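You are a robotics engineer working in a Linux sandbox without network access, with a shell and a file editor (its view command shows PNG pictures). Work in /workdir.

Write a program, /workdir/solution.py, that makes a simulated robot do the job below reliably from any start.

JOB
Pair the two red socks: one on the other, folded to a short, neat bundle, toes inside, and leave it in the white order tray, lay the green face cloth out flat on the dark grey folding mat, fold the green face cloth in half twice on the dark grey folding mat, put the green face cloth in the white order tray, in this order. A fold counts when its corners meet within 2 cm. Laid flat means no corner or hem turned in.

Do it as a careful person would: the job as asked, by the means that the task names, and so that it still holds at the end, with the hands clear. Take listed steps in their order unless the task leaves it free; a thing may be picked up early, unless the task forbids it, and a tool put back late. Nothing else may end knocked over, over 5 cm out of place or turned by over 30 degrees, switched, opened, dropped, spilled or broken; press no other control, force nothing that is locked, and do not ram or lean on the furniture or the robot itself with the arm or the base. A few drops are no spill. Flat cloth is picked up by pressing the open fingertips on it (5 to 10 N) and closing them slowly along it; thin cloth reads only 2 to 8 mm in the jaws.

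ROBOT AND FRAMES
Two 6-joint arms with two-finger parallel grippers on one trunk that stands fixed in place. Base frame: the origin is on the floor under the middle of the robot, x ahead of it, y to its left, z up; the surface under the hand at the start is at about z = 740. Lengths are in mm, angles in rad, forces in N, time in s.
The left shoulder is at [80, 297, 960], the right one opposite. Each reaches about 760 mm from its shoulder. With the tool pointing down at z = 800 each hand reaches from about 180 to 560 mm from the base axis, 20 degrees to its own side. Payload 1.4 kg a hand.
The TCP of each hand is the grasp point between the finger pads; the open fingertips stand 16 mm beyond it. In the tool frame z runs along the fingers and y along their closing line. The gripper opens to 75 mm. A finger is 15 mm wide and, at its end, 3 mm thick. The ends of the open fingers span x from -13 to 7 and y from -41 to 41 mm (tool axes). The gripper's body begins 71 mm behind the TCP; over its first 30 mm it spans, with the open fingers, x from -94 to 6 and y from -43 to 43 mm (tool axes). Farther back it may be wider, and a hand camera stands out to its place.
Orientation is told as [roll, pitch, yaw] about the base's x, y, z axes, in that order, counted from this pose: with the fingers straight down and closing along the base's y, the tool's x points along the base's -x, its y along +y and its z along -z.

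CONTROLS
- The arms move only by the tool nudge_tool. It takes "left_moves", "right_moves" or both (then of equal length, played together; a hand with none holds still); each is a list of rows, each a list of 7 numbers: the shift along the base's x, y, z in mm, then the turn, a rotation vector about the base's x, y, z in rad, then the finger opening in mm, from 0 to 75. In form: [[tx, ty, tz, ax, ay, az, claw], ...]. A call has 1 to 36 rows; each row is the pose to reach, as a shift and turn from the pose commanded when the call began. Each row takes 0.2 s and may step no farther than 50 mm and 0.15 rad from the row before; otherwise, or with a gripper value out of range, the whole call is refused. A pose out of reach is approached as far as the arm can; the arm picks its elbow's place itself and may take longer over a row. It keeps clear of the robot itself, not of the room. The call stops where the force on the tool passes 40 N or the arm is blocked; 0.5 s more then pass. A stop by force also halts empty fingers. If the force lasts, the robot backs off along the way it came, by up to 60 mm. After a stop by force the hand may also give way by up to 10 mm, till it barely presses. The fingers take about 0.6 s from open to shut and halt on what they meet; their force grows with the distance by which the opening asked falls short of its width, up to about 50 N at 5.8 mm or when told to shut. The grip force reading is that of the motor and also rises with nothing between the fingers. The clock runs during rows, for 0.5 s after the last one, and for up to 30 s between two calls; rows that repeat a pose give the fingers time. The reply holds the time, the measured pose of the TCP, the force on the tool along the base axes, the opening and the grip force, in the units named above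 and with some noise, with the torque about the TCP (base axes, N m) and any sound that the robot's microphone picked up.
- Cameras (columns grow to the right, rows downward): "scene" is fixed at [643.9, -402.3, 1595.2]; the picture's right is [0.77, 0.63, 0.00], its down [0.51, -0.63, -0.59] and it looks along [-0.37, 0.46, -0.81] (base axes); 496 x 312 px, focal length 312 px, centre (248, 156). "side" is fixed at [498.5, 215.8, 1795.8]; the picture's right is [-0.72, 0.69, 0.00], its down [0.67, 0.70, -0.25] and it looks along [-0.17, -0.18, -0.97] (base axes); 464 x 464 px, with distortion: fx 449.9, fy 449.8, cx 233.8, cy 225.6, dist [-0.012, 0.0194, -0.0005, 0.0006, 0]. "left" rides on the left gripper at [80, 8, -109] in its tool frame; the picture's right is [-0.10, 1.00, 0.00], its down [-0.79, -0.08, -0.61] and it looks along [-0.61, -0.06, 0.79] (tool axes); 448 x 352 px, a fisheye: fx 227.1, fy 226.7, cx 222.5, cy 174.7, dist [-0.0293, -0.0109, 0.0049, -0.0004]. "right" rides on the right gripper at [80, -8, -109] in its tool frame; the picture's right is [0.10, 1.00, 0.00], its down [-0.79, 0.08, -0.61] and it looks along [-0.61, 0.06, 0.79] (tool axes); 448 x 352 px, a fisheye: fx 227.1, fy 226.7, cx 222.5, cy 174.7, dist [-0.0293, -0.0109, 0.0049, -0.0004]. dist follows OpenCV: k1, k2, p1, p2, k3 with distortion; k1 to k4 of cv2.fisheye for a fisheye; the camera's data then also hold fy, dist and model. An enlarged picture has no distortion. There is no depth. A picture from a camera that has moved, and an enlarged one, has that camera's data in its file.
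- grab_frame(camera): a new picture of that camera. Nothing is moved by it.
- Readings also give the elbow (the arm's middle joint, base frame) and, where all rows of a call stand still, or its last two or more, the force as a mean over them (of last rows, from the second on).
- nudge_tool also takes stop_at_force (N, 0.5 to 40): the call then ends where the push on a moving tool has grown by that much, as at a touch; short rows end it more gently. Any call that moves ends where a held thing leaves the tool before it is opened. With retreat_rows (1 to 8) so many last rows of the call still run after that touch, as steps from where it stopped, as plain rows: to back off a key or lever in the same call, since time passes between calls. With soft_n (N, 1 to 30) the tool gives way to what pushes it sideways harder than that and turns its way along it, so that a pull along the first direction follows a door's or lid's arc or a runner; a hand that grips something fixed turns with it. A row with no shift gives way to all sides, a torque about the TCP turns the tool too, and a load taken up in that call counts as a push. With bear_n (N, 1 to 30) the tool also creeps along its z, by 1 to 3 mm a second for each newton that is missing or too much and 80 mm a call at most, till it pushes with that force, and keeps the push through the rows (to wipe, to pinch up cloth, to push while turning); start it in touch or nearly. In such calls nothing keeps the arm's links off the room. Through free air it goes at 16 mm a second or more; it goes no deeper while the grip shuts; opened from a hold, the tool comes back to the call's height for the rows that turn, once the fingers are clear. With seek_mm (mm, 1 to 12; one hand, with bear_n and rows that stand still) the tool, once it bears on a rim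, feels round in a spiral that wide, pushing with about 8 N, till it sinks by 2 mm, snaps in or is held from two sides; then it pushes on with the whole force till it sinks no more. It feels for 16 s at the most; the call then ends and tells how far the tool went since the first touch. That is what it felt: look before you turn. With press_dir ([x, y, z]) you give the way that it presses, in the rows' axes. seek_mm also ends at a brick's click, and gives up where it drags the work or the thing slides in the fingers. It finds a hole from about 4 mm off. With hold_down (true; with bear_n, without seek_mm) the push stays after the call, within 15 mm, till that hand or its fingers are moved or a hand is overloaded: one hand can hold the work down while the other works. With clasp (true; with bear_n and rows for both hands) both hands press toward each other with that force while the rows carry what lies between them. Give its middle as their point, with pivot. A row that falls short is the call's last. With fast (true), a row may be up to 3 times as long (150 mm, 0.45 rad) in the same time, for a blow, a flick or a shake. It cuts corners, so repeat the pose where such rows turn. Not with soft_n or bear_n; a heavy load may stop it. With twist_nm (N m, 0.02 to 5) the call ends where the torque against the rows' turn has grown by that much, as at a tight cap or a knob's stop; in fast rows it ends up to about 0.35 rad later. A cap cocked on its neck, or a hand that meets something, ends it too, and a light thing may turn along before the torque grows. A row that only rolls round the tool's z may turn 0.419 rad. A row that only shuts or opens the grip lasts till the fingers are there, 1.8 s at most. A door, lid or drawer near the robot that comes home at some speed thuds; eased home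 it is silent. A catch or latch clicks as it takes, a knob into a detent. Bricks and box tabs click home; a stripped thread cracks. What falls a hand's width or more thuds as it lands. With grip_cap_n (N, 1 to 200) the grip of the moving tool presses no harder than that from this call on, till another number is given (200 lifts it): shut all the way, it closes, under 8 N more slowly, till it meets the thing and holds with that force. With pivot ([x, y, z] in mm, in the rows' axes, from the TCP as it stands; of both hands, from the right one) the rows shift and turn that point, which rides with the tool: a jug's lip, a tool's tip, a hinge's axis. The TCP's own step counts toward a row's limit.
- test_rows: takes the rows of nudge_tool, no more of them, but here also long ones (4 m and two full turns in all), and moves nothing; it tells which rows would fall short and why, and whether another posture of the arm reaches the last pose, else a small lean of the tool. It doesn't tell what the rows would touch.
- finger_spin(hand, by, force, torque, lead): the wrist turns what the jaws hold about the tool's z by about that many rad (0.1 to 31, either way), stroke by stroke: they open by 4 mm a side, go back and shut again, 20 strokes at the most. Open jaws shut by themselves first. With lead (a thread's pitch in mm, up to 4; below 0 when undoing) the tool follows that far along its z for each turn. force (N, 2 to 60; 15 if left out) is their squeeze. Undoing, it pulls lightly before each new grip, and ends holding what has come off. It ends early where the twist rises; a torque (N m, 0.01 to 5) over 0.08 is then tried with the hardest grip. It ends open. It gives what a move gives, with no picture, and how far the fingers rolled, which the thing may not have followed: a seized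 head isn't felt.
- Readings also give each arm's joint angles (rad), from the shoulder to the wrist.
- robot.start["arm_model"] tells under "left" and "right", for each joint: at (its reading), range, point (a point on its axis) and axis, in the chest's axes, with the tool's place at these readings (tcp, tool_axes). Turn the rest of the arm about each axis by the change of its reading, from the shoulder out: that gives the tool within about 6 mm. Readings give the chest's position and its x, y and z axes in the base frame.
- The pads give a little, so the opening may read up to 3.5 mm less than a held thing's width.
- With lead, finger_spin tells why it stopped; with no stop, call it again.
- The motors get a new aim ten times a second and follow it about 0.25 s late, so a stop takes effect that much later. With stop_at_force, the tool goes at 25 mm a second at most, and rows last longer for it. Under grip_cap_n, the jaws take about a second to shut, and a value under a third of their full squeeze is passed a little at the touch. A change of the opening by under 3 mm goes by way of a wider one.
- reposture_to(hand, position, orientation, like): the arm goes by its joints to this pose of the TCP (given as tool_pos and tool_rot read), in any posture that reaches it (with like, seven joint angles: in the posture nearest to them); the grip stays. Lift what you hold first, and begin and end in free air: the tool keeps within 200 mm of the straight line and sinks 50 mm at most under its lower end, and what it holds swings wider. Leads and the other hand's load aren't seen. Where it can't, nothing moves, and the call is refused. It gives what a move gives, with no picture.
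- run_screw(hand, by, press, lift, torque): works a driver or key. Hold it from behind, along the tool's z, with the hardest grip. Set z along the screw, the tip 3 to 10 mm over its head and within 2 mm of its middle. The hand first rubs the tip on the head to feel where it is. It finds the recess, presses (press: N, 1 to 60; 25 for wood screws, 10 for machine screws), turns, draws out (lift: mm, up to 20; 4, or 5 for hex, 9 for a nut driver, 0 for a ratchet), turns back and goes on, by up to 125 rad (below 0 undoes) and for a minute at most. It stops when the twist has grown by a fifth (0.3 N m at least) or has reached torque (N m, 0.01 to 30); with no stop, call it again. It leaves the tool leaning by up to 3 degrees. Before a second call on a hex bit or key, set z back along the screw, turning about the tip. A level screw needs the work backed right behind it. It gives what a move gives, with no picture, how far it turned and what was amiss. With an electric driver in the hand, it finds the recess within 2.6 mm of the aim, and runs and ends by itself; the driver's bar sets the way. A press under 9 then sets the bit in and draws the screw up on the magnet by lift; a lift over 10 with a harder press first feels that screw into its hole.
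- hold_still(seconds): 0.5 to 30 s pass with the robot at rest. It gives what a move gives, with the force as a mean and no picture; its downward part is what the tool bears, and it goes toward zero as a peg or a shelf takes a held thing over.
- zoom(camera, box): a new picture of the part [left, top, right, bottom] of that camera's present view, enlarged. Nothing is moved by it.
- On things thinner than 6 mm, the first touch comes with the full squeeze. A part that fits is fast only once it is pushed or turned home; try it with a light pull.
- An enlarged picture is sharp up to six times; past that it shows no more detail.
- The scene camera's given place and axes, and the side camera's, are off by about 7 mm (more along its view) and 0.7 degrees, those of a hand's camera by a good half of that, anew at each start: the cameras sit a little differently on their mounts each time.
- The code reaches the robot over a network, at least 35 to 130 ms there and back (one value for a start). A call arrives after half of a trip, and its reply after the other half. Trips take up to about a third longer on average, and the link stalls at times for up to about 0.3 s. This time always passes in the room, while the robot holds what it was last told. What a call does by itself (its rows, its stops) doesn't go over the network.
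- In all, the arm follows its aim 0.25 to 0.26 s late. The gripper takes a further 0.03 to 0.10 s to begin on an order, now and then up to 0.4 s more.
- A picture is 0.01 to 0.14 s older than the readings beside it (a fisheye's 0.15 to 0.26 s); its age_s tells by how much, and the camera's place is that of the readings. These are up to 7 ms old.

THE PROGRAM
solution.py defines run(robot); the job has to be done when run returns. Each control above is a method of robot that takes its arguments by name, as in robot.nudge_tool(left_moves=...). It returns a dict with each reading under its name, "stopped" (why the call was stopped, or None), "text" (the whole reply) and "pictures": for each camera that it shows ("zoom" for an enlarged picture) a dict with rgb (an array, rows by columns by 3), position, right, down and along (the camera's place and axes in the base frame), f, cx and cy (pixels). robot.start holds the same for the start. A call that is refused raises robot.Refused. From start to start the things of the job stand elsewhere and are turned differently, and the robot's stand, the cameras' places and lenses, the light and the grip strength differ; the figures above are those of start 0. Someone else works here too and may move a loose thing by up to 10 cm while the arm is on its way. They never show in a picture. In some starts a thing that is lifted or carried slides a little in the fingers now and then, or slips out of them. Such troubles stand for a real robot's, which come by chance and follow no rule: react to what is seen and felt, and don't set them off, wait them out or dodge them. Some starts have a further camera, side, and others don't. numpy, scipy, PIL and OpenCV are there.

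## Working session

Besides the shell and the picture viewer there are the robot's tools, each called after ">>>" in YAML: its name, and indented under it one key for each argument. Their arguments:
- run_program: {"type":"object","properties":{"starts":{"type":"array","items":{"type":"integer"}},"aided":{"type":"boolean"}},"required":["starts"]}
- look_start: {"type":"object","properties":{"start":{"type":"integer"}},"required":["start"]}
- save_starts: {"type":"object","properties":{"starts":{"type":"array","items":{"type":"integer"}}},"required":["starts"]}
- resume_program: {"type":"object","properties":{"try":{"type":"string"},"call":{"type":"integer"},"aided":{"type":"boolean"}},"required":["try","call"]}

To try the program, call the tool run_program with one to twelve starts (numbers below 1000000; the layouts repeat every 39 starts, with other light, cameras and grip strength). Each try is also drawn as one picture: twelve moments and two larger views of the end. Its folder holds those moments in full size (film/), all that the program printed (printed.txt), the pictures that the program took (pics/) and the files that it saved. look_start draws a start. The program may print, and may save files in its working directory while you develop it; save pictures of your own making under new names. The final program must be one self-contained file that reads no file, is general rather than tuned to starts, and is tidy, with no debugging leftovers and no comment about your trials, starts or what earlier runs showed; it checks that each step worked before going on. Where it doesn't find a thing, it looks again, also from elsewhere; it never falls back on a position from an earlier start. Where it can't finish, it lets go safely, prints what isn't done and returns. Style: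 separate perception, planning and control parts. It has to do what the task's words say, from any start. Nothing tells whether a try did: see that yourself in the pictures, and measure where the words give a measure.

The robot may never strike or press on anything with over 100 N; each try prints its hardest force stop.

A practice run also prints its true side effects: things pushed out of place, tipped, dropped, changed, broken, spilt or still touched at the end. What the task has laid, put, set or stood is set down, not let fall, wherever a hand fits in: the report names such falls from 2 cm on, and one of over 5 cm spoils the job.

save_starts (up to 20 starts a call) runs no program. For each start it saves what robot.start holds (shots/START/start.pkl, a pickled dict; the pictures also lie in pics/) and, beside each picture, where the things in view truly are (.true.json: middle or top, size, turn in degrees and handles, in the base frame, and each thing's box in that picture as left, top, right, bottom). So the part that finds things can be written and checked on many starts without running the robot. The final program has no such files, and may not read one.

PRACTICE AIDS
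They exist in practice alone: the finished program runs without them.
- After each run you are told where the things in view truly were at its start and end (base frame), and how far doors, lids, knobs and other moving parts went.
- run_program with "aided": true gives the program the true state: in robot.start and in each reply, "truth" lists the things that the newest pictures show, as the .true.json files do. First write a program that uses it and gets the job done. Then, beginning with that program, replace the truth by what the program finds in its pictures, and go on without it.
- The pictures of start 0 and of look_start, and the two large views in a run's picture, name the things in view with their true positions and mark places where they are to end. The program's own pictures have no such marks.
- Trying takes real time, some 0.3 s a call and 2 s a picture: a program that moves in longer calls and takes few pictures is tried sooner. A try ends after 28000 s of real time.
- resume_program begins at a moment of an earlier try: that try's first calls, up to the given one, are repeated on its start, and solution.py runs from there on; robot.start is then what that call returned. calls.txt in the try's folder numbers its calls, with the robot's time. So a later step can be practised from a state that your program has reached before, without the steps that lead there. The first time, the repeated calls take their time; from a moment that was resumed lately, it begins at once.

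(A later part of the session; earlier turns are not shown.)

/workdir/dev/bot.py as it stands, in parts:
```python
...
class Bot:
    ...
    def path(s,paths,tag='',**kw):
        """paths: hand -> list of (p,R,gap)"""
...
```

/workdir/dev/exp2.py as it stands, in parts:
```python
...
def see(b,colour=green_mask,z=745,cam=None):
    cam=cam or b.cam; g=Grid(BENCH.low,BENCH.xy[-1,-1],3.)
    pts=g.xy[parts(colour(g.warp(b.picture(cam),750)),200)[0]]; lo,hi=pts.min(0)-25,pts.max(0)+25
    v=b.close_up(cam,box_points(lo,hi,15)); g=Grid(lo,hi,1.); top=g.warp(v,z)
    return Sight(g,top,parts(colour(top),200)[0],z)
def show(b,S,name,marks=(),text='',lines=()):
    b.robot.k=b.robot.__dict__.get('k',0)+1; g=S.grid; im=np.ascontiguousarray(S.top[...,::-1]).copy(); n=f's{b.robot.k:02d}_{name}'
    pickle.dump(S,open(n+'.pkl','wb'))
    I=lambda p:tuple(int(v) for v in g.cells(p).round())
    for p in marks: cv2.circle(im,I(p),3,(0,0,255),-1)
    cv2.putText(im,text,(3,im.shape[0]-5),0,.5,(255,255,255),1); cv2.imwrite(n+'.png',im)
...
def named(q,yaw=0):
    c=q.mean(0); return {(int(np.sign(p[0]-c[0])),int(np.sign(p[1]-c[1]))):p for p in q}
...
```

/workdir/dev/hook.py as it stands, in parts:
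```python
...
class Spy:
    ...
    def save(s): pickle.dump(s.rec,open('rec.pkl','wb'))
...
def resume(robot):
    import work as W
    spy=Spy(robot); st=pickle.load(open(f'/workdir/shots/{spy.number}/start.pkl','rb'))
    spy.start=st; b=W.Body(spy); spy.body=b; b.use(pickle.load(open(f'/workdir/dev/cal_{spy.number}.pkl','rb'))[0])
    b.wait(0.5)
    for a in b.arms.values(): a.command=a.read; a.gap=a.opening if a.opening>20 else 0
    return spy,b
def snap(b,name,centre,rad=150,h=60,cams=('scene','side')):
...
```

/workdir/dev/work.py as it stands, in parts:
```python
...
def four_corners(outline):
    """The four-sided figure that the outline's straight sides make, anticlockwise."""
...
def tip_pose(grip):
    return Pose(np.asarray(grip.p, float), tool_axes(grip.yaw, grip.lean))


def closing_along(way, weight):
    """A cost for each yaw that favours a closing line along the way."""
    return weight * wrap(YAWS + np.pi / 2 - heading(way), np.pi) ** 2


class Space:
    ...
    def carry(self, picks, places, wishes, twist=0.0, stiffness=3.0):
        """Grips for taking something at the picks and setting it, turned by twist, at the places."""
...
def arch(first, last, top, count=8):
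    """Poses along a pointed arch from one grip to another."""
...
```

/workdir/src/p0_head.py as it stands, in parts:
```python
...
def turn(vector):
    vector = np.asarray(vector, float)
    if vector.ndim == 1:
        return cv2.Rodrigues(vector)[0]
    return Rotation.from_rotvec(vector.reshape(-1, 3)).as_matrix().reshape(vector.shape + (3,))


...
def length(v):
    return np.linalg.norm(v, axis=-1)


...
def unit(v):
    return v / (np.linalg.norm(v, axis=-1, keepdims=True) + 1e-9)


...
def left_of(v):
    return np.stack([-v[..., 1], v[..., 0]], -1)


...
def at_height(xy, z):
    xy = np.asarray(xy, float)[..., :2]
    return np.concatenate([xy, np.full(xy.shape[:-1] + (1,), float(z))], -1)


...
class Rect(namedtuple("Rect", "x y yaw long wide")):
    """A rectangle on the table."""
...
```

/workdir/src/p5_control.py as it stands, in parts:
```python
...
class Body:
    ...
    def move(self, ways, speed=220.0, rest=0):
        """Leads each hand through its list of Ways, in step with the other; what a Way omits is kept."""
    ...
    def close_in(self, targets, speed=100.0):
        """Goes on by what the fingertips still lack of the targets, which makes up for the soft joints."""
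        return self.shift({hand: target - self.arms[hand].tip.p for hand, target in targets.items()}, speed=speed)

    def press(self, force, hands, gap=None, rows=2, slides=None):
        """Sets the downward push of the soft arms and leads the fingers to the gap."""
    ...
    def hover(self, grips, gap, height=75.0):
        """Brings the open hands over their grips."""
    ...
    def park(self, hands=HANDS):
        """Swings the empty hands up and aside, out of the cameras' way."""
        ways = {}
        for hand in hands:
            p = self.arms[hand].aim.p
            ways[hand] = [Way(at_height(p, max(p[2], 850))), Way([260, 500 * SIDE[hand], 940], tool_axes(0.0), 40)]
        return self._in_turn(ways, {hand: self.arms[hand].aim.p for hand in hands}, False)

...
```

View /workdir/dev/m1.png

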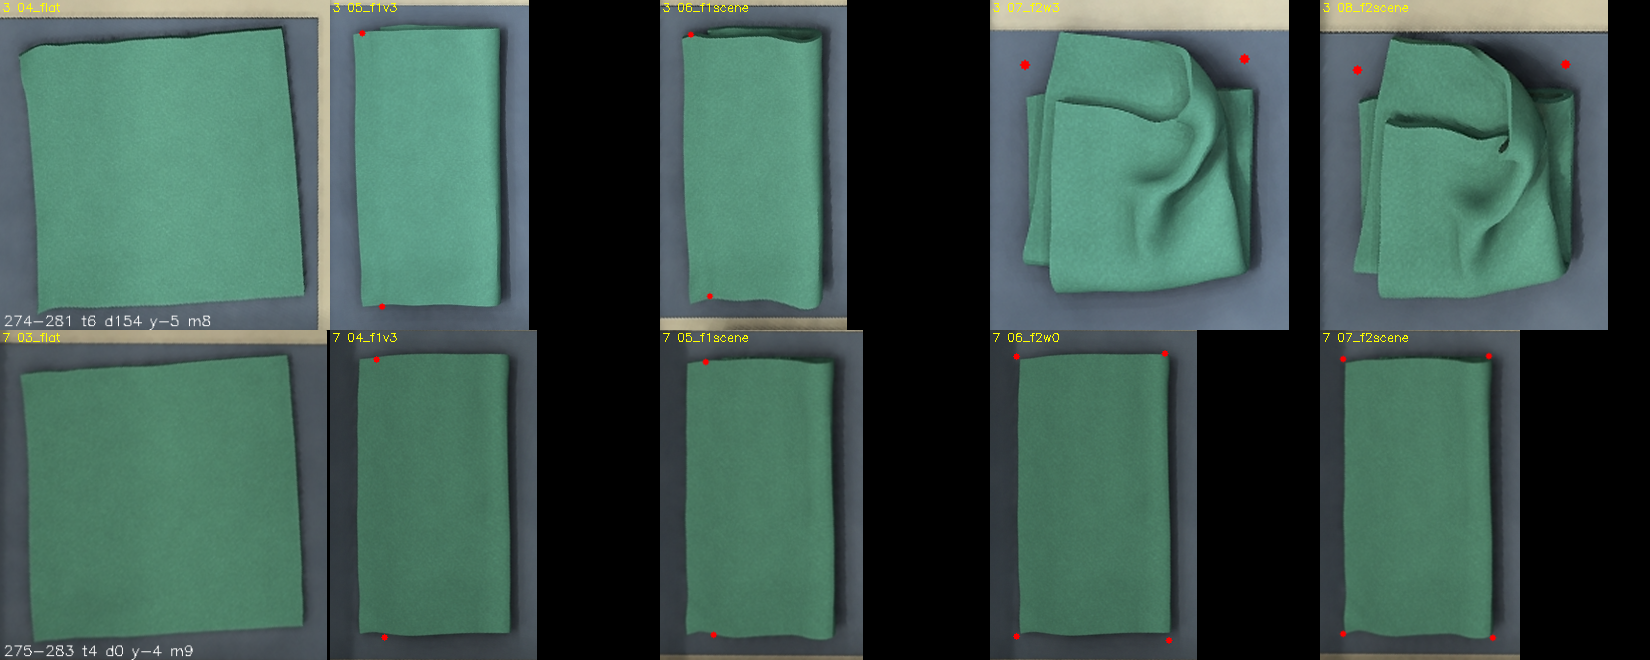

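```bash
cd /workdir && cat > dev/exp3.py <<'EOF'
from exp2 import *
Edge=namedtuple('Edge','p out depth margin tilt')
def epose(g,E):
    return Pose(g.p,turn(np.r_[left_of(E.out),0]*E.tilt)@tip_pose(g).R)
def eye(b,name,p,rad=70,cams=('scene',)):
    if b.eyes: snap(b,name,p,rad,40,cams)
def edge_take(b,S,E,G,share=1.,force=6.,name='p',rows=7):
    """G: grips at the inner finger's point"""
    e=next(iter(E.values())); gap=e.depth+e.margin
    C={h:G[h]._replace(p=G[h].p+np.r_[E[h].out*gap/2,0]) for h in G}
    if b.hover(C,gap): b.park(); return None
    b.move({h:[Way(C[h].p+22*UP,epose(C[h],E[h]).R)] for h in G},rest=1)
    b.close_in({h:C[h].p+UP*(1+gap/2*e.tilt) for h in G}); b.press(force,G)
    h0=b.watch if b.watch in G else list(G)[0]
    eye(b,name+'down',C[h0].p,cams=('scene',h0))
    b.press(force,G,0,rows,{h:-E[h].out*gap/2*share for h in G}); b.press(0,G)
    eye(b,name+'shut',C[h0].p,cams=('scene',h0))
    return {h:G[h]._replace(p=at_height(b.arms[h].tip.p,742)) for h in G}
def fold3(b,S,E,places,z,share=1.,top=-5,name='f',sweep=1.):
    picks={h:at_height(e.p-e.out*e.depth,742) for h,e in E.items()}
    f,e,cost=b.space.carry(picks,{h:at_height(places[h]+E[h].out*E[h].depth,742) for h in E},{h:closing_along(E[h].out,2.) for h in E})
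    b.robot.log('fold',round(cost,2),{h:np.degrees([f[h].yaw,f[h].lean,e[h].yaw,e[h].lean]) for h in f},picks)
    if not np.isfinite(cost): return False
    g=edge_take(b,S,E,f,share,name=name)
    if not g: return False
    b.robot.log('tip-pick',{h:g[h].p-f[h].p for h in f})
    A={h:arch(g[h],e[h]._replace(p=at_height(e[h].p,z+8)),length(e[h].p-f[h].p)/2+top) for h in f}
    h0=b.watch if b.watch in f else list(f)[0]; gap=E[h0].depth+E[h0].margin
    b.move({h:[Way(*p) for p in A[h][:2]] for h in f},speed=120,rest=1)
    b.robot.log('took',[b.arms[h].opening for h in f]); eye(b,name+'up',f[h0].p,110,('scene',h0))
    b.move({h:[Way(*p) for p in A[h][2:6]] for h in f},speed=150); eye(b,name+'mid',(f[h0].p+e[h0].p)/2,150,('scene',h0))
    b.move({h:[Way(*p) for p in A[h][6:]] for h in f},speed=120,rest=1)
    T={h:at_height(e[h].p,z) for h in f}; b.close_in(T); b.robot.log('at',{h:b.arms[h].tip.p-T[h] for h in f},[b.arms[h].opening for h in f])
    eye(b,name+'at',e[h0].p,cams=('scene',h0))
    o={h:np.r_[-E[h].out,0] for h in f}
    b.move({h:[Way(b.arms[h].aim.p+UP*2+o[h]*gap/2*sweep,gap=gap)] for h in f},speed=80)
    eye(b,name+'open',e[h0].p,cams=('scene',h0))
    b.move({h:[Way(b.arms[h].aim.p+o[h]*20+UP*12),Way(b.arms[h].aim.p+o[h]*25+UP*50)] for h in f},speed=150)
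    b.park(list(f)); return True
def first(b,depth=24,margin=9,tilt=.05,iy=16,share=1.,top=-5,over=0,tag='f1'):
    S=see(b,cam='side',z=744); Q=named(four_corners(S.outline)); E={}; P={}
    for h in HANDS:
        s=int(SIDE[h]); P_=lambda sx:Q[sx,s]+unit(Q[sx,-s]-Q[sx,s])*iy
        out=unit(P_(1)-P_(-1)); E[h]=Edge(P_(1),out,depth,margin,tilt); P[h]=P_(-1)-out*over
    ok=fold3(b,S,E,P,752,share,top,tag); report(b,tag,Q,746); return ok
def second(b,depth=32,margin=12,tilt=.15,share=1.,top=-5,over=0,s=1,ix=0,tag='f2'):
    S=see(b,cam='side',z=747); Q=named(four_corners(S.outline))
    P_=lambda s:(Q[1,s]+Q[-1,s])/2+unit(Q[1,s]-Q[-1,s])*ix; out=unit(P_(s)-P_(-s))
    h=min(HANDS,key=lambda h:b.space.carry({h:at_height(P_(s),742)},{h:at_height(P_(-s),742)},{h:closing_along(out,2)})[2])
    ok=fold3(b,S,{h:Edge(P_(s),out,depth,margin,tilt)},{h:P_(-s)-out*over},759,share,top,tag); report(b,tag,Q,749); return ok
def report(b,tag,Q,z):
    for cam in ('side','scene'):
        S=see(b,cam=cam,z=z); q=four_corners(S.outline); sides=length(q-np.roll(q,1,0))
        show(b,S,tag+'R'+cam,list(Q.values()),' '.join(f'{v:.0f}' for v in sides))
EOF
cat > solution.py <<'EOF'
import sys; sys.path.insert(0,'/workdir/dev')
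from exp3 import *
def run(robot):
    spy,b=resume(robot); b.cam='side'; b.eyes=True
    b.space.tray=Rect(350,365,0,340,210)
    b.watch='left' if b.plain['scene'].position[1]>0 else 'right'
    first(b); second(b)
    spy.save()
EOF
python -c "
import pickle
for s in (0,2,3,6,7,13): print(s,pickle.load(open(f'shots/{s}/start.pkl','rb'))['pictures']['scene']['position'])"
```

```text
0 [ 643.9 -402.3 1595.2]
2 [ 694.5  562.5 1532.6]
3 [ 698.9 -755.4 1766.6]
6 [ 663.   531.4 1628.4]
7 [ 686.9 -299.  1639.7]
13 [ 734.4 -373.9 1616.5]
```

>>> resume_program:
  try: "011_start7"
  call: 58

```text
start 7: the program ran to its end; ended at 129 s after 38 calls; force stops 0; side effects: none; picture: runs/012_start7/film.png
truly, at the start (base frame, mm): white order tray top [350.0, 365.0, 744.0], turned 90.0 degrees; red sock middle [287.0, 80.0, 746.0]; red sock middle [437.0, 60.0, 746.0]; green face cloth middle [331.0, -201.0, 759.0]; dark grey folding mat top [350.0, 80.0, 742.0], turned 90.0 degrees; white order tray middle [350.0, 365.0, 760.0], turned -90.0 degrees; brown folding box lid flap middle [330.0, -407.0, 741.0], turned to 0.0 degrees (shut 90.0, open 0.0)
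truly, at the end (base frame, mm): white order tray top [350.0, 365.0, 744.0], turned 90.0 degrees; red sock middle [336.0, 503.0, 752.0]; red sock middle [419.0, 509.0, 760.0]; green face cloth middle [413.0, 175.0, 757.0]; dark grey folding mat top [350.0, 80.0, 742.0], turned 90.0 degrees; brown folding box left lid wing middle [228.0, -497.0, 741.0], turned to 0.0 degrees (shut 90.0, open 0.0); brown folding box lid middle [330.0, -500.0, 741.0], turned to 0.0 degrees (shut 90.0, open 0.0); brown folding box lid flap middle [330.0, -407.0, 741.0], turned to 0.0 degrees (shut 90.0, open 0.0); brown folding box left back ear middle [217.0, -599.0, 741.0], turned to 0.0 degrees (shut 90.0, open 0.0); brown folding box back wall middle [330.0, -598.0, 741.0], turned to -0.0 degrees (shut 90.0, open 0.0); white order tray middle [350.0, 365.0, 760.0], turned -90.0 degrees; brown folding box right lid wing middle [432.0, -497.0, 741.0], turned to 0.0 degrees (shut 90.0, open 0.0); brown folding box right back ear middle [443.0, -599.0, 741.0], turned to 0.0 degrees (shut 90.0, open 0.0); brown folding box left side middle [217.0, -702.0, 741.0], turned to -0.0 degrees (shut 90.0, open 0.0); brown folding box middle [330.0, -702.0, 741.0], turned 0.0 degrees; brown folding box right side middle [443.0, -702.0, 741.0], turned to -0.0 degrees (shut 90.0, open 0.0)
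truly, parts that move: brown folding box lid flap turns from 90 (shut) to 0 (open) degrees: 0 at the start, 0 to 0 on the way, 0 at the end; brown folding box left lid wing turns from 90 (shut) to 0 (open) degrees: 0 at the start, 0 to 0 on the way, 0 at the end; brown folding box lid turns from 90 (shut) to 0 (open) degrees: 0 at the start, 0 to 0 on the way, 0 at the end; brown folding box left back ear turns from 90 (shut) to 0 (open) degrees: 0 at the start, 0 to 0 on the way, 0 at the end; brown folding box back wall turns from 90 (shut) to 0 (open) degrees: -0 at the start, -0 to -0 on the way, -0 at the end; brown folding box right lid wing turns from 90 (shut) to 0 (open) degrees: 0 at the start, 0 to 0 on the way, 0 at the end; brown folding box right back ear turns from 90 (shut) to 0 (open) degrees: 0 at the start, 0 to 0 on the way, 0 at the end; brown folding box left side turns from 90 (shut) to 0 (open) degrees: -0 at the start, -0 to -0 on the way, -0 at the end
```

```bash
cd /workdir && cut -c1-200 runs/012_start7/log.txt; cat dev/show.py dev/mont.py; cat > dev/grid.py <<'EOF'
"""grid.py RUN pattern cols cell"""
import sys,glob,os; import cv2,numpy as np
run,pat=sys.argv[1:3]; cols=int(sys.argv[3]); cell=int(sys.argv[4]); T=[]
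for d in sorted(glob.glob(f'/workdir/runs/{run}*'),key=lambda d:int(d.split('start')[-1])):
  for f in sorted(f for p in pat.split(',') for f in glob.glob(d+'/'+p)):
    im=cv2.imread(f); s=cell/max(im.shape[:2]); im=cv2.resize(im,None,fx=s,fy=s,interpolation=cv2.INTER_AREA if s<1 else cv2.INTER_CUBIC)
    c=np.zeros((cell,cell,3),np.uint8); c[:im.shape[0],:im.shape[1]]=im[:cell,:cell]
    cv2.putText(c,d.split('start')[-1]+' '+os.path.basename(f)[1:-4][:22],(2,11),0,.4,(0,255,255),1); T.append(c)
while len(T)%cols: T.append(T[0]*0)
cv2.imwrite('/workdir/dev/m1.png',np.vstack([np.hstack(T[i:i+cols]) for i in range(0,len(T),cols)]))
EOF
python dev/grid.py 012 "s*.png" 6 300
```

```text
#1 [106|1] hold_ {'seconds': 0.5}
fold inf {'left': array([-180.,  -12., -130.,   16.]), 'right': array([75. , 36.1, 75. , 12. ])} {'left': array([480.8, 245.1, 742. ]), 'right': array([483.8, 149.4, 742. ])}
fold 0.07 {'left': array([-5.,  4., -5.,  4.])} {'left': array([370.7, 203.9, 742. ])}
#10 [110|10] nudge  L11 [372.5 225.6 819.2] Fz=1.7 g=43.4/0
#11 [111|12] nudge  L3 [374.6 228.3 766. ] Fz=1.0 g=43.4/0
#12 [112|14] nudge  L2 [375.4 225.3 751.1] Fz=3.2 g=43.4/0
#13 [113|17] nudge  L2 [374.7 225.1 746.7] Fz=7.7 g=43.3/0
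#16 [115|29] nudge  L7 [372.2 212.4 746.8] Fz=9.7 g=6.2/21
#17 [117|34] nudge  L2 [371.9 210.4 749.1] Fz=5.5 g=4.4/52
tip-pick {'left': array([1.1, 6.5, 0. ])}
#20 [118|43] nudge  L4 [371.6 208.4 753.6] Fz=3.8 g=4.0/52
took [4.0]
#23 [120|51] nudge  L4 [366.3 190.3 761.1] Fz=-1.5 g=3.8/52
#26 [121|57] nudge  L3 [365.3 186.2 761.8] Fz=-1.5 g=3.8/52
#27 [122|60] nudge  L1 [374.1 180.8 766.3] Fz=0.2 g=3.8/52
at {'left': array([ 4.5, -1.6,  7.3])} [3.8]
#30 [124|67] nudge  L3 [372.7 160.  769.6] Fz=1.1 g=44.4/0
#33 [125|74] nudge  L3 [368.8 135.9 806.3] Fz=-3.2 g=44.4/0
#34 [128|77] nudge  L13 [254.8 501.9 939.4] Fz=-2.7 g=40.6/0
import sys,glob,os; sys.path.insert(0,'/workdir/dev')
from mont import *
pat=sys.argv[1]; cols=int(sys.argv[2]) if len(sys.argv)>2 else 4; sc=float(sys.argv[3]) if len(sys.argv)>3 else 0.8
fs=[f for p in pat.split(',') for f in sorted(glob.glob('/workdir/runs/'+p))]
cv2.imwrite('/workdir/dev/m1.png',mont([cv2.imread(f) for f in fs],cols,sc,[f.split('/')[3].split('start')[1]+' '+os.path.basename(f)[:-4] for f in fs]))
import cv2,numpy as np,sys
def mont(ims,cols,scale=1.0,labels=None):
    h=max(i.shape[0] for i in ims); w=max(i.shape[1] for i in ims)
    rows=(len(ims)+cols-1)//cols
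    M=np.zeros((rows*h,cols*w,3),np.uint8)
    for k,i in enumerate(ims):
        r,c=divmod(k,cols)
        M[r*h:r*h+i.shape[0],c*w:c*w+i.shape[1]]=i
        if labels: cv2.putText(M,str(labels[k]),(c*w+4,r*h+16),0,0.55,(0,255,255),2)
    if scale!=1: M=cv2.resize(M,None,fx=scale,fy=scale,interpolation=cv2.INTER_AREA if scale<1 else cv2.INTER_CUBIC)
    return M
```

View /workdir/dev/m1.png

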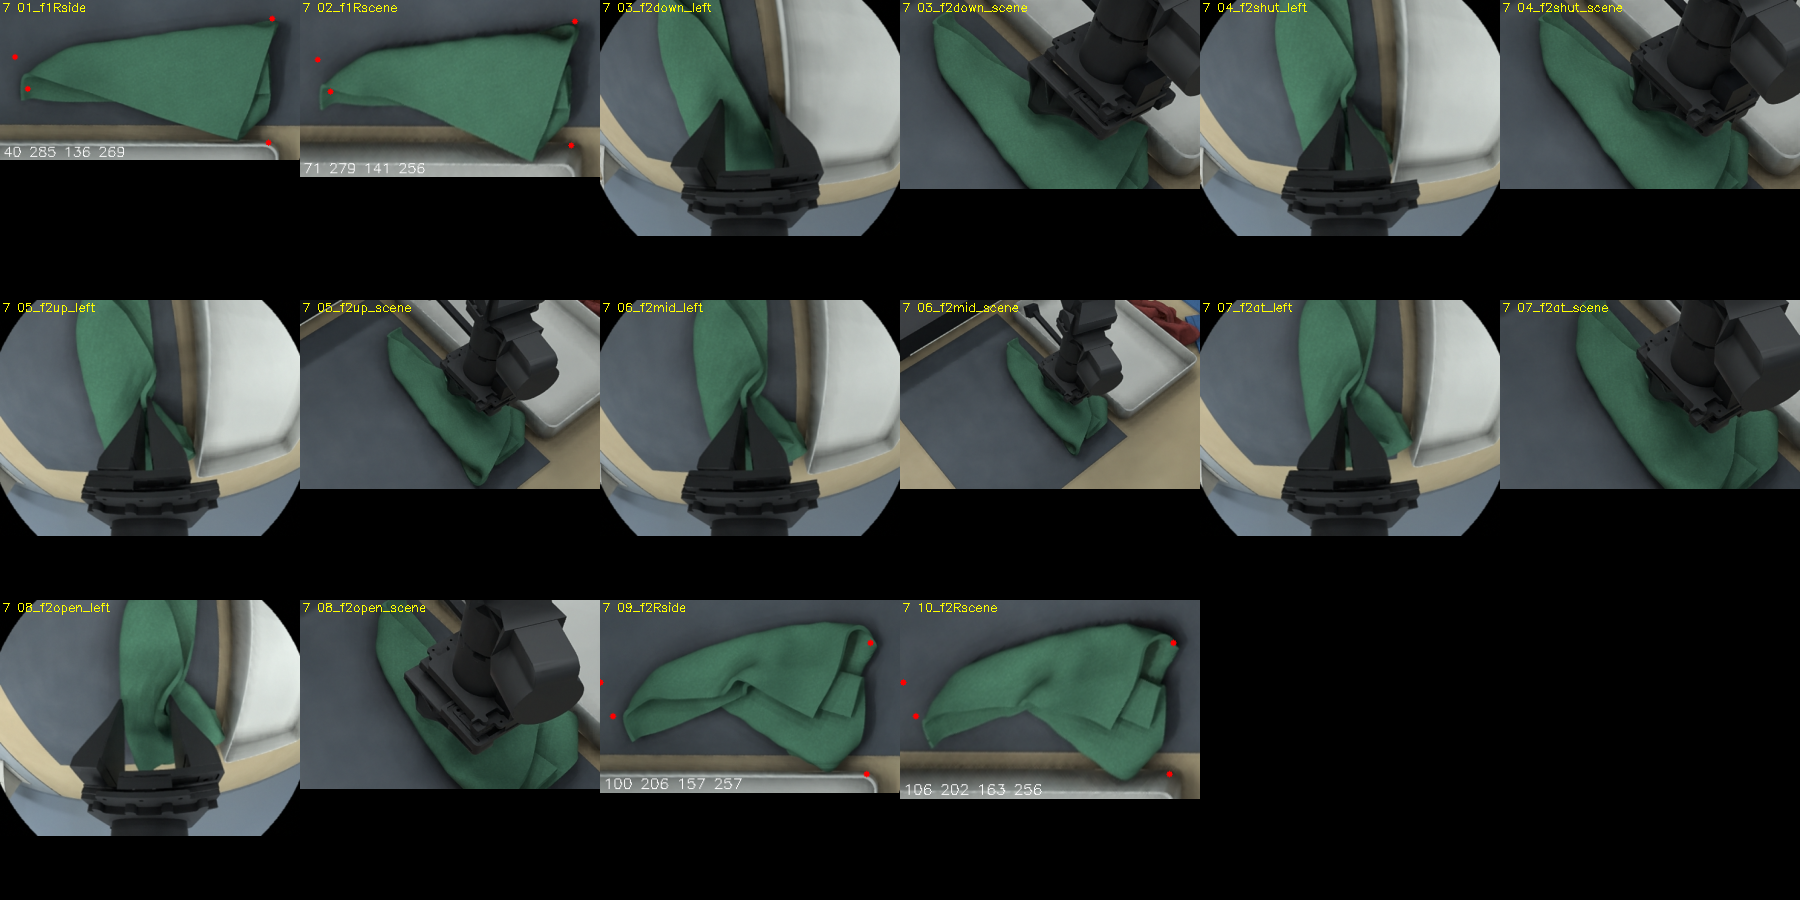

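```bash
cd /workdir && for s in 0 2 3 6; do grep -m1 -B1 "^fold" runs/011_start$s/log.txt | head -1 | cut -c1-40; done
cat > solution.py <<'EOF'
import sys; sys.path.insert(0,'/workdir/dev')
from exp3 import *
def run(robot):
    spy,b=resume(robot); b.cam='side'; b.eyes=True
    b.space.tray=Rect(*(b.calibration.mat.centre+[0,285]),0,340,210)
    b.watch='left' if b.plain['scene'].position[1]>0 else 'right'
    S=see(b)
    if S.area<265**2: show(b,S,'notflat'); return
    first(b); second(b)
    spy.save()
EOF
```

```text
#75 [131|338] nudge  L15 [259.9 497.7 93
#74 [130|292] nudge  L15 [260.5 498.7 93
#76 [144|368] nudge  L16 [258.7 496.7 94
#82 [162|345] nudge  L17 [260.1 496.2 94
```

>>> resume_program:
  try: "011_start2"
  call: 76

```text
start 2: the program ran to its end; ended at 186 s after 65 calls; force stops 0; side effects: none; picture: runs/013_start2/film.png
truly, at the start (base frame, mm): white order tray top [450.0, 265.0, 744.0], turned 90.0 degrees; red sock middle [387.0, -20.0, 746.0]; red sock middle [537.0, -40.0, 746.0]; green face cloth middle [414.0, -303.0, 760.0]; dark grey folding mat top [450.0, -20.0, 742.0], turned 90.0 degrees; white order tray middle [450.0, 265.0, 760.0], turned -90.0 degrees; brown folding box lid flap middle [430.0, -507.0, 741.0], turned to 0.0 degrees (shut 90.0, open 0.0)
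truly, at the end (base frame, mm): white order tray top [450.0, 265.0, 744.0], turned 90.0 degrees; red sock middle [326.0, 401.0, 753.0]; red sock middle [381.0, 425.0, 762.0]; green face cloth middle [329.0, -104.0, 755.0]; dark grey folding mat top [450.0, -20.0, 742.0], turned 90.0 degrees; brown folding box left lid wing middle [328.0, -597.0, 741.0], turned to 0.0 degrees (shut 90.0, open 0.0); brown folding box lid flap middle [430.0, -507.0, 741.0], turned to 0.0 degrees (shut 90.0, open 0.0); brown folding box lid middle [430.0, -600.0, 741.0], turned to 0.0 degrees (shut 90.0, open 0.0); brown folding box left back ear middle [317.0, -699.0, 741.0], turned to 0.0 degrees (shut 90.0, open 0.0); brown folding box back wall middle [430.0, -698.0, 741.0], turned to -0.0 degrees (shut 90.0, open 0.0); brown folding box right lid wing middle [532.0, -597.0, 741.0], turned to 0.0 degrees (shut 90.0, open 0.0); blue t-shirt middle [504.0, 670.0, 742.0]; white order tray middle [450.0, 265.0, 760.0], turned -90.0 degrees; brown folding box left side middle [317.0, -802.0, 741.0], turned to -0.0 degrees (shut 90.0, open 0.0); brown folding box middle [430.0, -802.0, 741.0], turned 0.0 degrees; brown folding box right back ear middle [543.0, -699.0, 741.0], turned to 0.0 degrees (shut 90.0, open 0.0)
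truly, parts that move: brown folding box lid flap turns from 90 (shut) to 0 (open) degrees: 0 at the start, 0 to 0 on the way, 0 at the end; brown folding box left lid wing turns from 90 (shut) to 0 (open) degrees: 0 at the start, 0 to 0 on the way, 0 at the end; brown folding box lid turns from 90 (shut) to 0 (open) degrees: 0 at the start, 0 to 0 on the way, 0 at the end; brown folding box left back ear turns from 90 (shut) to 0 (open) degrees: 0 at the start, 0 to 0 on the way, 0 at the end; brown folding box back wall turns from 90 (shut) to 0 (open) degrees: -0 at the start, -0 to -0 on the way, -0 at the end; brown folding box right lid wing turns from 90 (shut) to 0 (open) degrees: 0 at the start, 0 to 0 on the way, 0 at the end; brown folding box left side turns from 90 (shut) to 0 (open) degrees: -0 at the start, -0 to -0 on the way, -0 at the end; brown folding box right back ear turns from 90 (shut) to 0 (open) degrees: 0 at the start, 0 to 0 on the way, 0 at the end
```

```bash
cd /workdir && cut -c1-200 runs/013_start2/log.txt; python dev/grid.py 013 "s*.png" 7 280
```

```text
#1 [137|3] hold_ {'seconds': 0.5}
fold 0.11 {'left': array([-90.,   8., -90.,  12.]), 'right': array([90.,  8., 90., 12.])} {'left': array([514.2, 101.2, 742. ]), 'right': array([ 529.4, -143.2,  742. ])}
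#6 [142|12] nudge  L17 [532.2 102.4 829.2] Fz=2.1 g=33.8/0 R17 [ 545.5 -147.9  824.6] Fz=1.6 g=33.2/0
#7 [143|13] nudge  L3 [529.2 101.5 769.6] Fz=-0.2 g=33.8/0 R3 [ 545.5 -146.4  771.7] Fz=2.0 g=33.2/0
#8 [144|14] nudge  L2 [535.4  98.8 753.6] Fz=1.6 g=33.8/0 R2 [ 548.3 -143.   748.3] Fz=2.0 g=33.2/0
#9 [145|16] nudge  L2 [527.2 102.  735.8] Fz=5.5 g=33.8/0 R2 [ 547.2 -143.6  740.5] Fz=7.5 g=33.2/0
#12 [147|26] nudge  L7 [518.  101.  737.1] Fz=7.6 g=2.3/60 R7 [ 543.9 -143.7  741.3] Fz=9.3 g=6.2/13
#13 [148|29] nudge  L2 [518.6 101.2 739. ] Fz=1.8 g=2.3/59 R2 [ 543.5 -143.1  743.4] Fz=3.7 g=5.9/10
tip-pick {'left': array([4.4, 0. , 0. ]), 'right': array([14.2,  0.1,  0. ])}
#16 [150|35] nudge  L5 [484.3  99.9 790.3] Fz=-0.3 g=2.2/59 R5 [ 509.8 -147.9  790.5] Fz=-0.5 g=2.2/58
took [2.2, 2.2]
#19 [152|44] nudge  L8 [321.5  98.2 806.4] Fz=-1.4 g=2.2/59 R8 [ 330.8 -151.6  805.9] Fz=-2.7 g=2.2/59
#22 [154|53] nudge  L5 [294.2  93.7 765.8] Fz=2.3 g=2.2/59 R5 [ 304.7 -149.   765.6] Fz=3.4 g=2.2/59
#23 [155|57] nudge  L1 [291.   95.5 752.2] Fz=2.4 g=2.2/59 R1 [ 298.1 -149.3  752. ] Fz=2.7 g=2.2/59
at {'left': array([-0.3,  2.2,  0.2]), 'right': array([-0.8, -0.3, -0. ])} [2.2, 2.2]
#26 [156|64] nudge  L3 [276.4  93.2 747.2] Fz=-0.5 g=33.3/0 R3 [ 282.8 -151.6  746. ] Fz=-0.1 g=33.5/0
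#29 [158|69] nudge  L3 [247.7  94.6 791. ] Fz=-2.0 g=33.3/0 R3 [ 251.8 -153.5  792.4] Fz=-1.7 g=33.4/0
#30 [162|73] nudge  L17 [259.5 496.2 941.5] Fz=-2.6 g=39.4/0 R17 [ 261.9 -499.1  939.7] Fz=-1.7 g=39.7/0
fold 0.04 {'right': array([5., 4., 5., 4.])} {'right': array([313.2,  85.4, 742. ])}
#37 [167|82] nudge  R18 [312.1 107.4 827.2] Fz=1.7 g=43.5/0
#38 [168|83] nudge  R3 [311.3 105.1 767.3] Fz=-0.5 g=43.5/0
#39 [169|84] nudge  R2 [311.6 105.8 752.6] Fz=1.4 g=43.5/0
#40 [170|87] nudge  R2 [312.5 105.5 745.4] Fz=6.9 g=43.5/0
#43 [172|97] nudge  R7 [313.1  91.3 746.4] Fz=10.3 g=6.2/47
#44 [173|105] nudge  R2 [312.7  89.8 749.6] Fz=3.9 g=5.5/45
tip-pick {'right': array([-0.5,  4.4,  0. ])}
#47 [175|114] nudge  R5 [312.8  56.  787.7] Fz=-1.7 g=5.4/43
took [5.4]
#50 [177|122] nudge  R8 [ 322.  -104.5  808.6] Fz=-2.3 g=5.4/43
#53 [179|129] nudge  R5 [ 332.9 -130.8  774.1] Fz=3.5 g=5.4/44
#54 [180|131] nudge  R1 [ 331.4 -131.6  759.2] Fz=3.7 g=5.4/44
at {'right': array([ 0. , -1.2,  0.2])} [5.4]
#57 [181|137] nudge  R3 [ 332.3 -147.5  752.4] Fz=-0.3 g=44.1/0
#60 [183|143] nudge  R3 [ 330.3 -175.7  796. ] Fz=-2.8 g=44.1/0
#61 [186|147] nudge  R12 [ 257.7 -502.2  940. ] Fz=-1.6 g=40.9/0
```

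View /workdir/dev/m1.png

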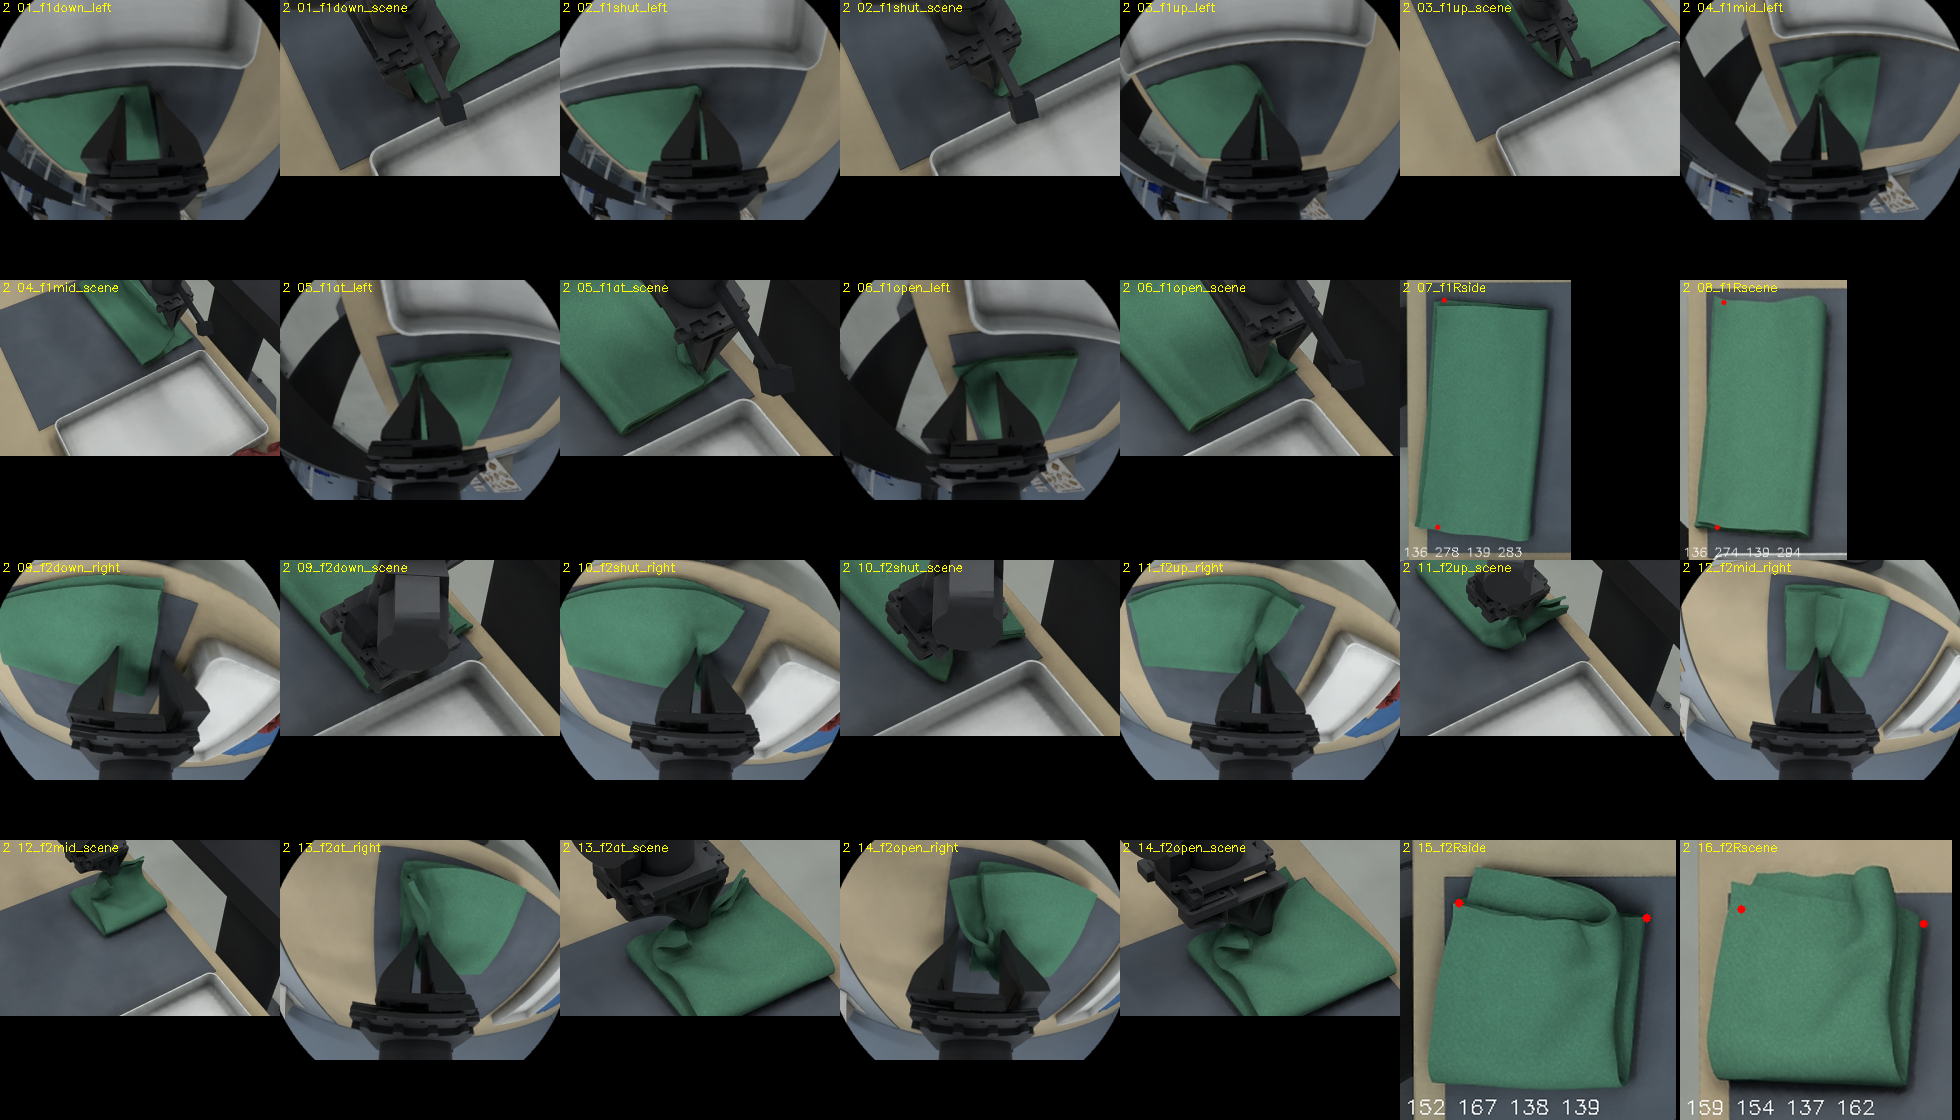

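```bash
cd /workdir && python - <<'EOF'
import cv2,numpy as np,glob
T=[]
for k in (9,10,11,12,13,14):
    a=cv2.imread(glob.glob(f'runs/013_start2/s{k:02d}*right.png')[0])[0:230,110:340]; b=cv2.imread(glob.glob(f'runs/013_start2/s{k:02d}*scene.png')[0])
    g=lambda im:(255*(im/255.)**.65).astype(np.uint8)
    b=cv2.resize(b,(520,330)); c=np.zeros((850,520,3),np.uint8); c[:520]=cv2.resize(a,(520,520),interpolation=cv2.INTER_CUBIC); c[520:]=b; T.append(g(c))
cv2.imwrite('dev/m1.png',np.vstack([np.hstack(T[:3]),np.hstack(T[3:])]))
EOF
```

```text
(no output)
```

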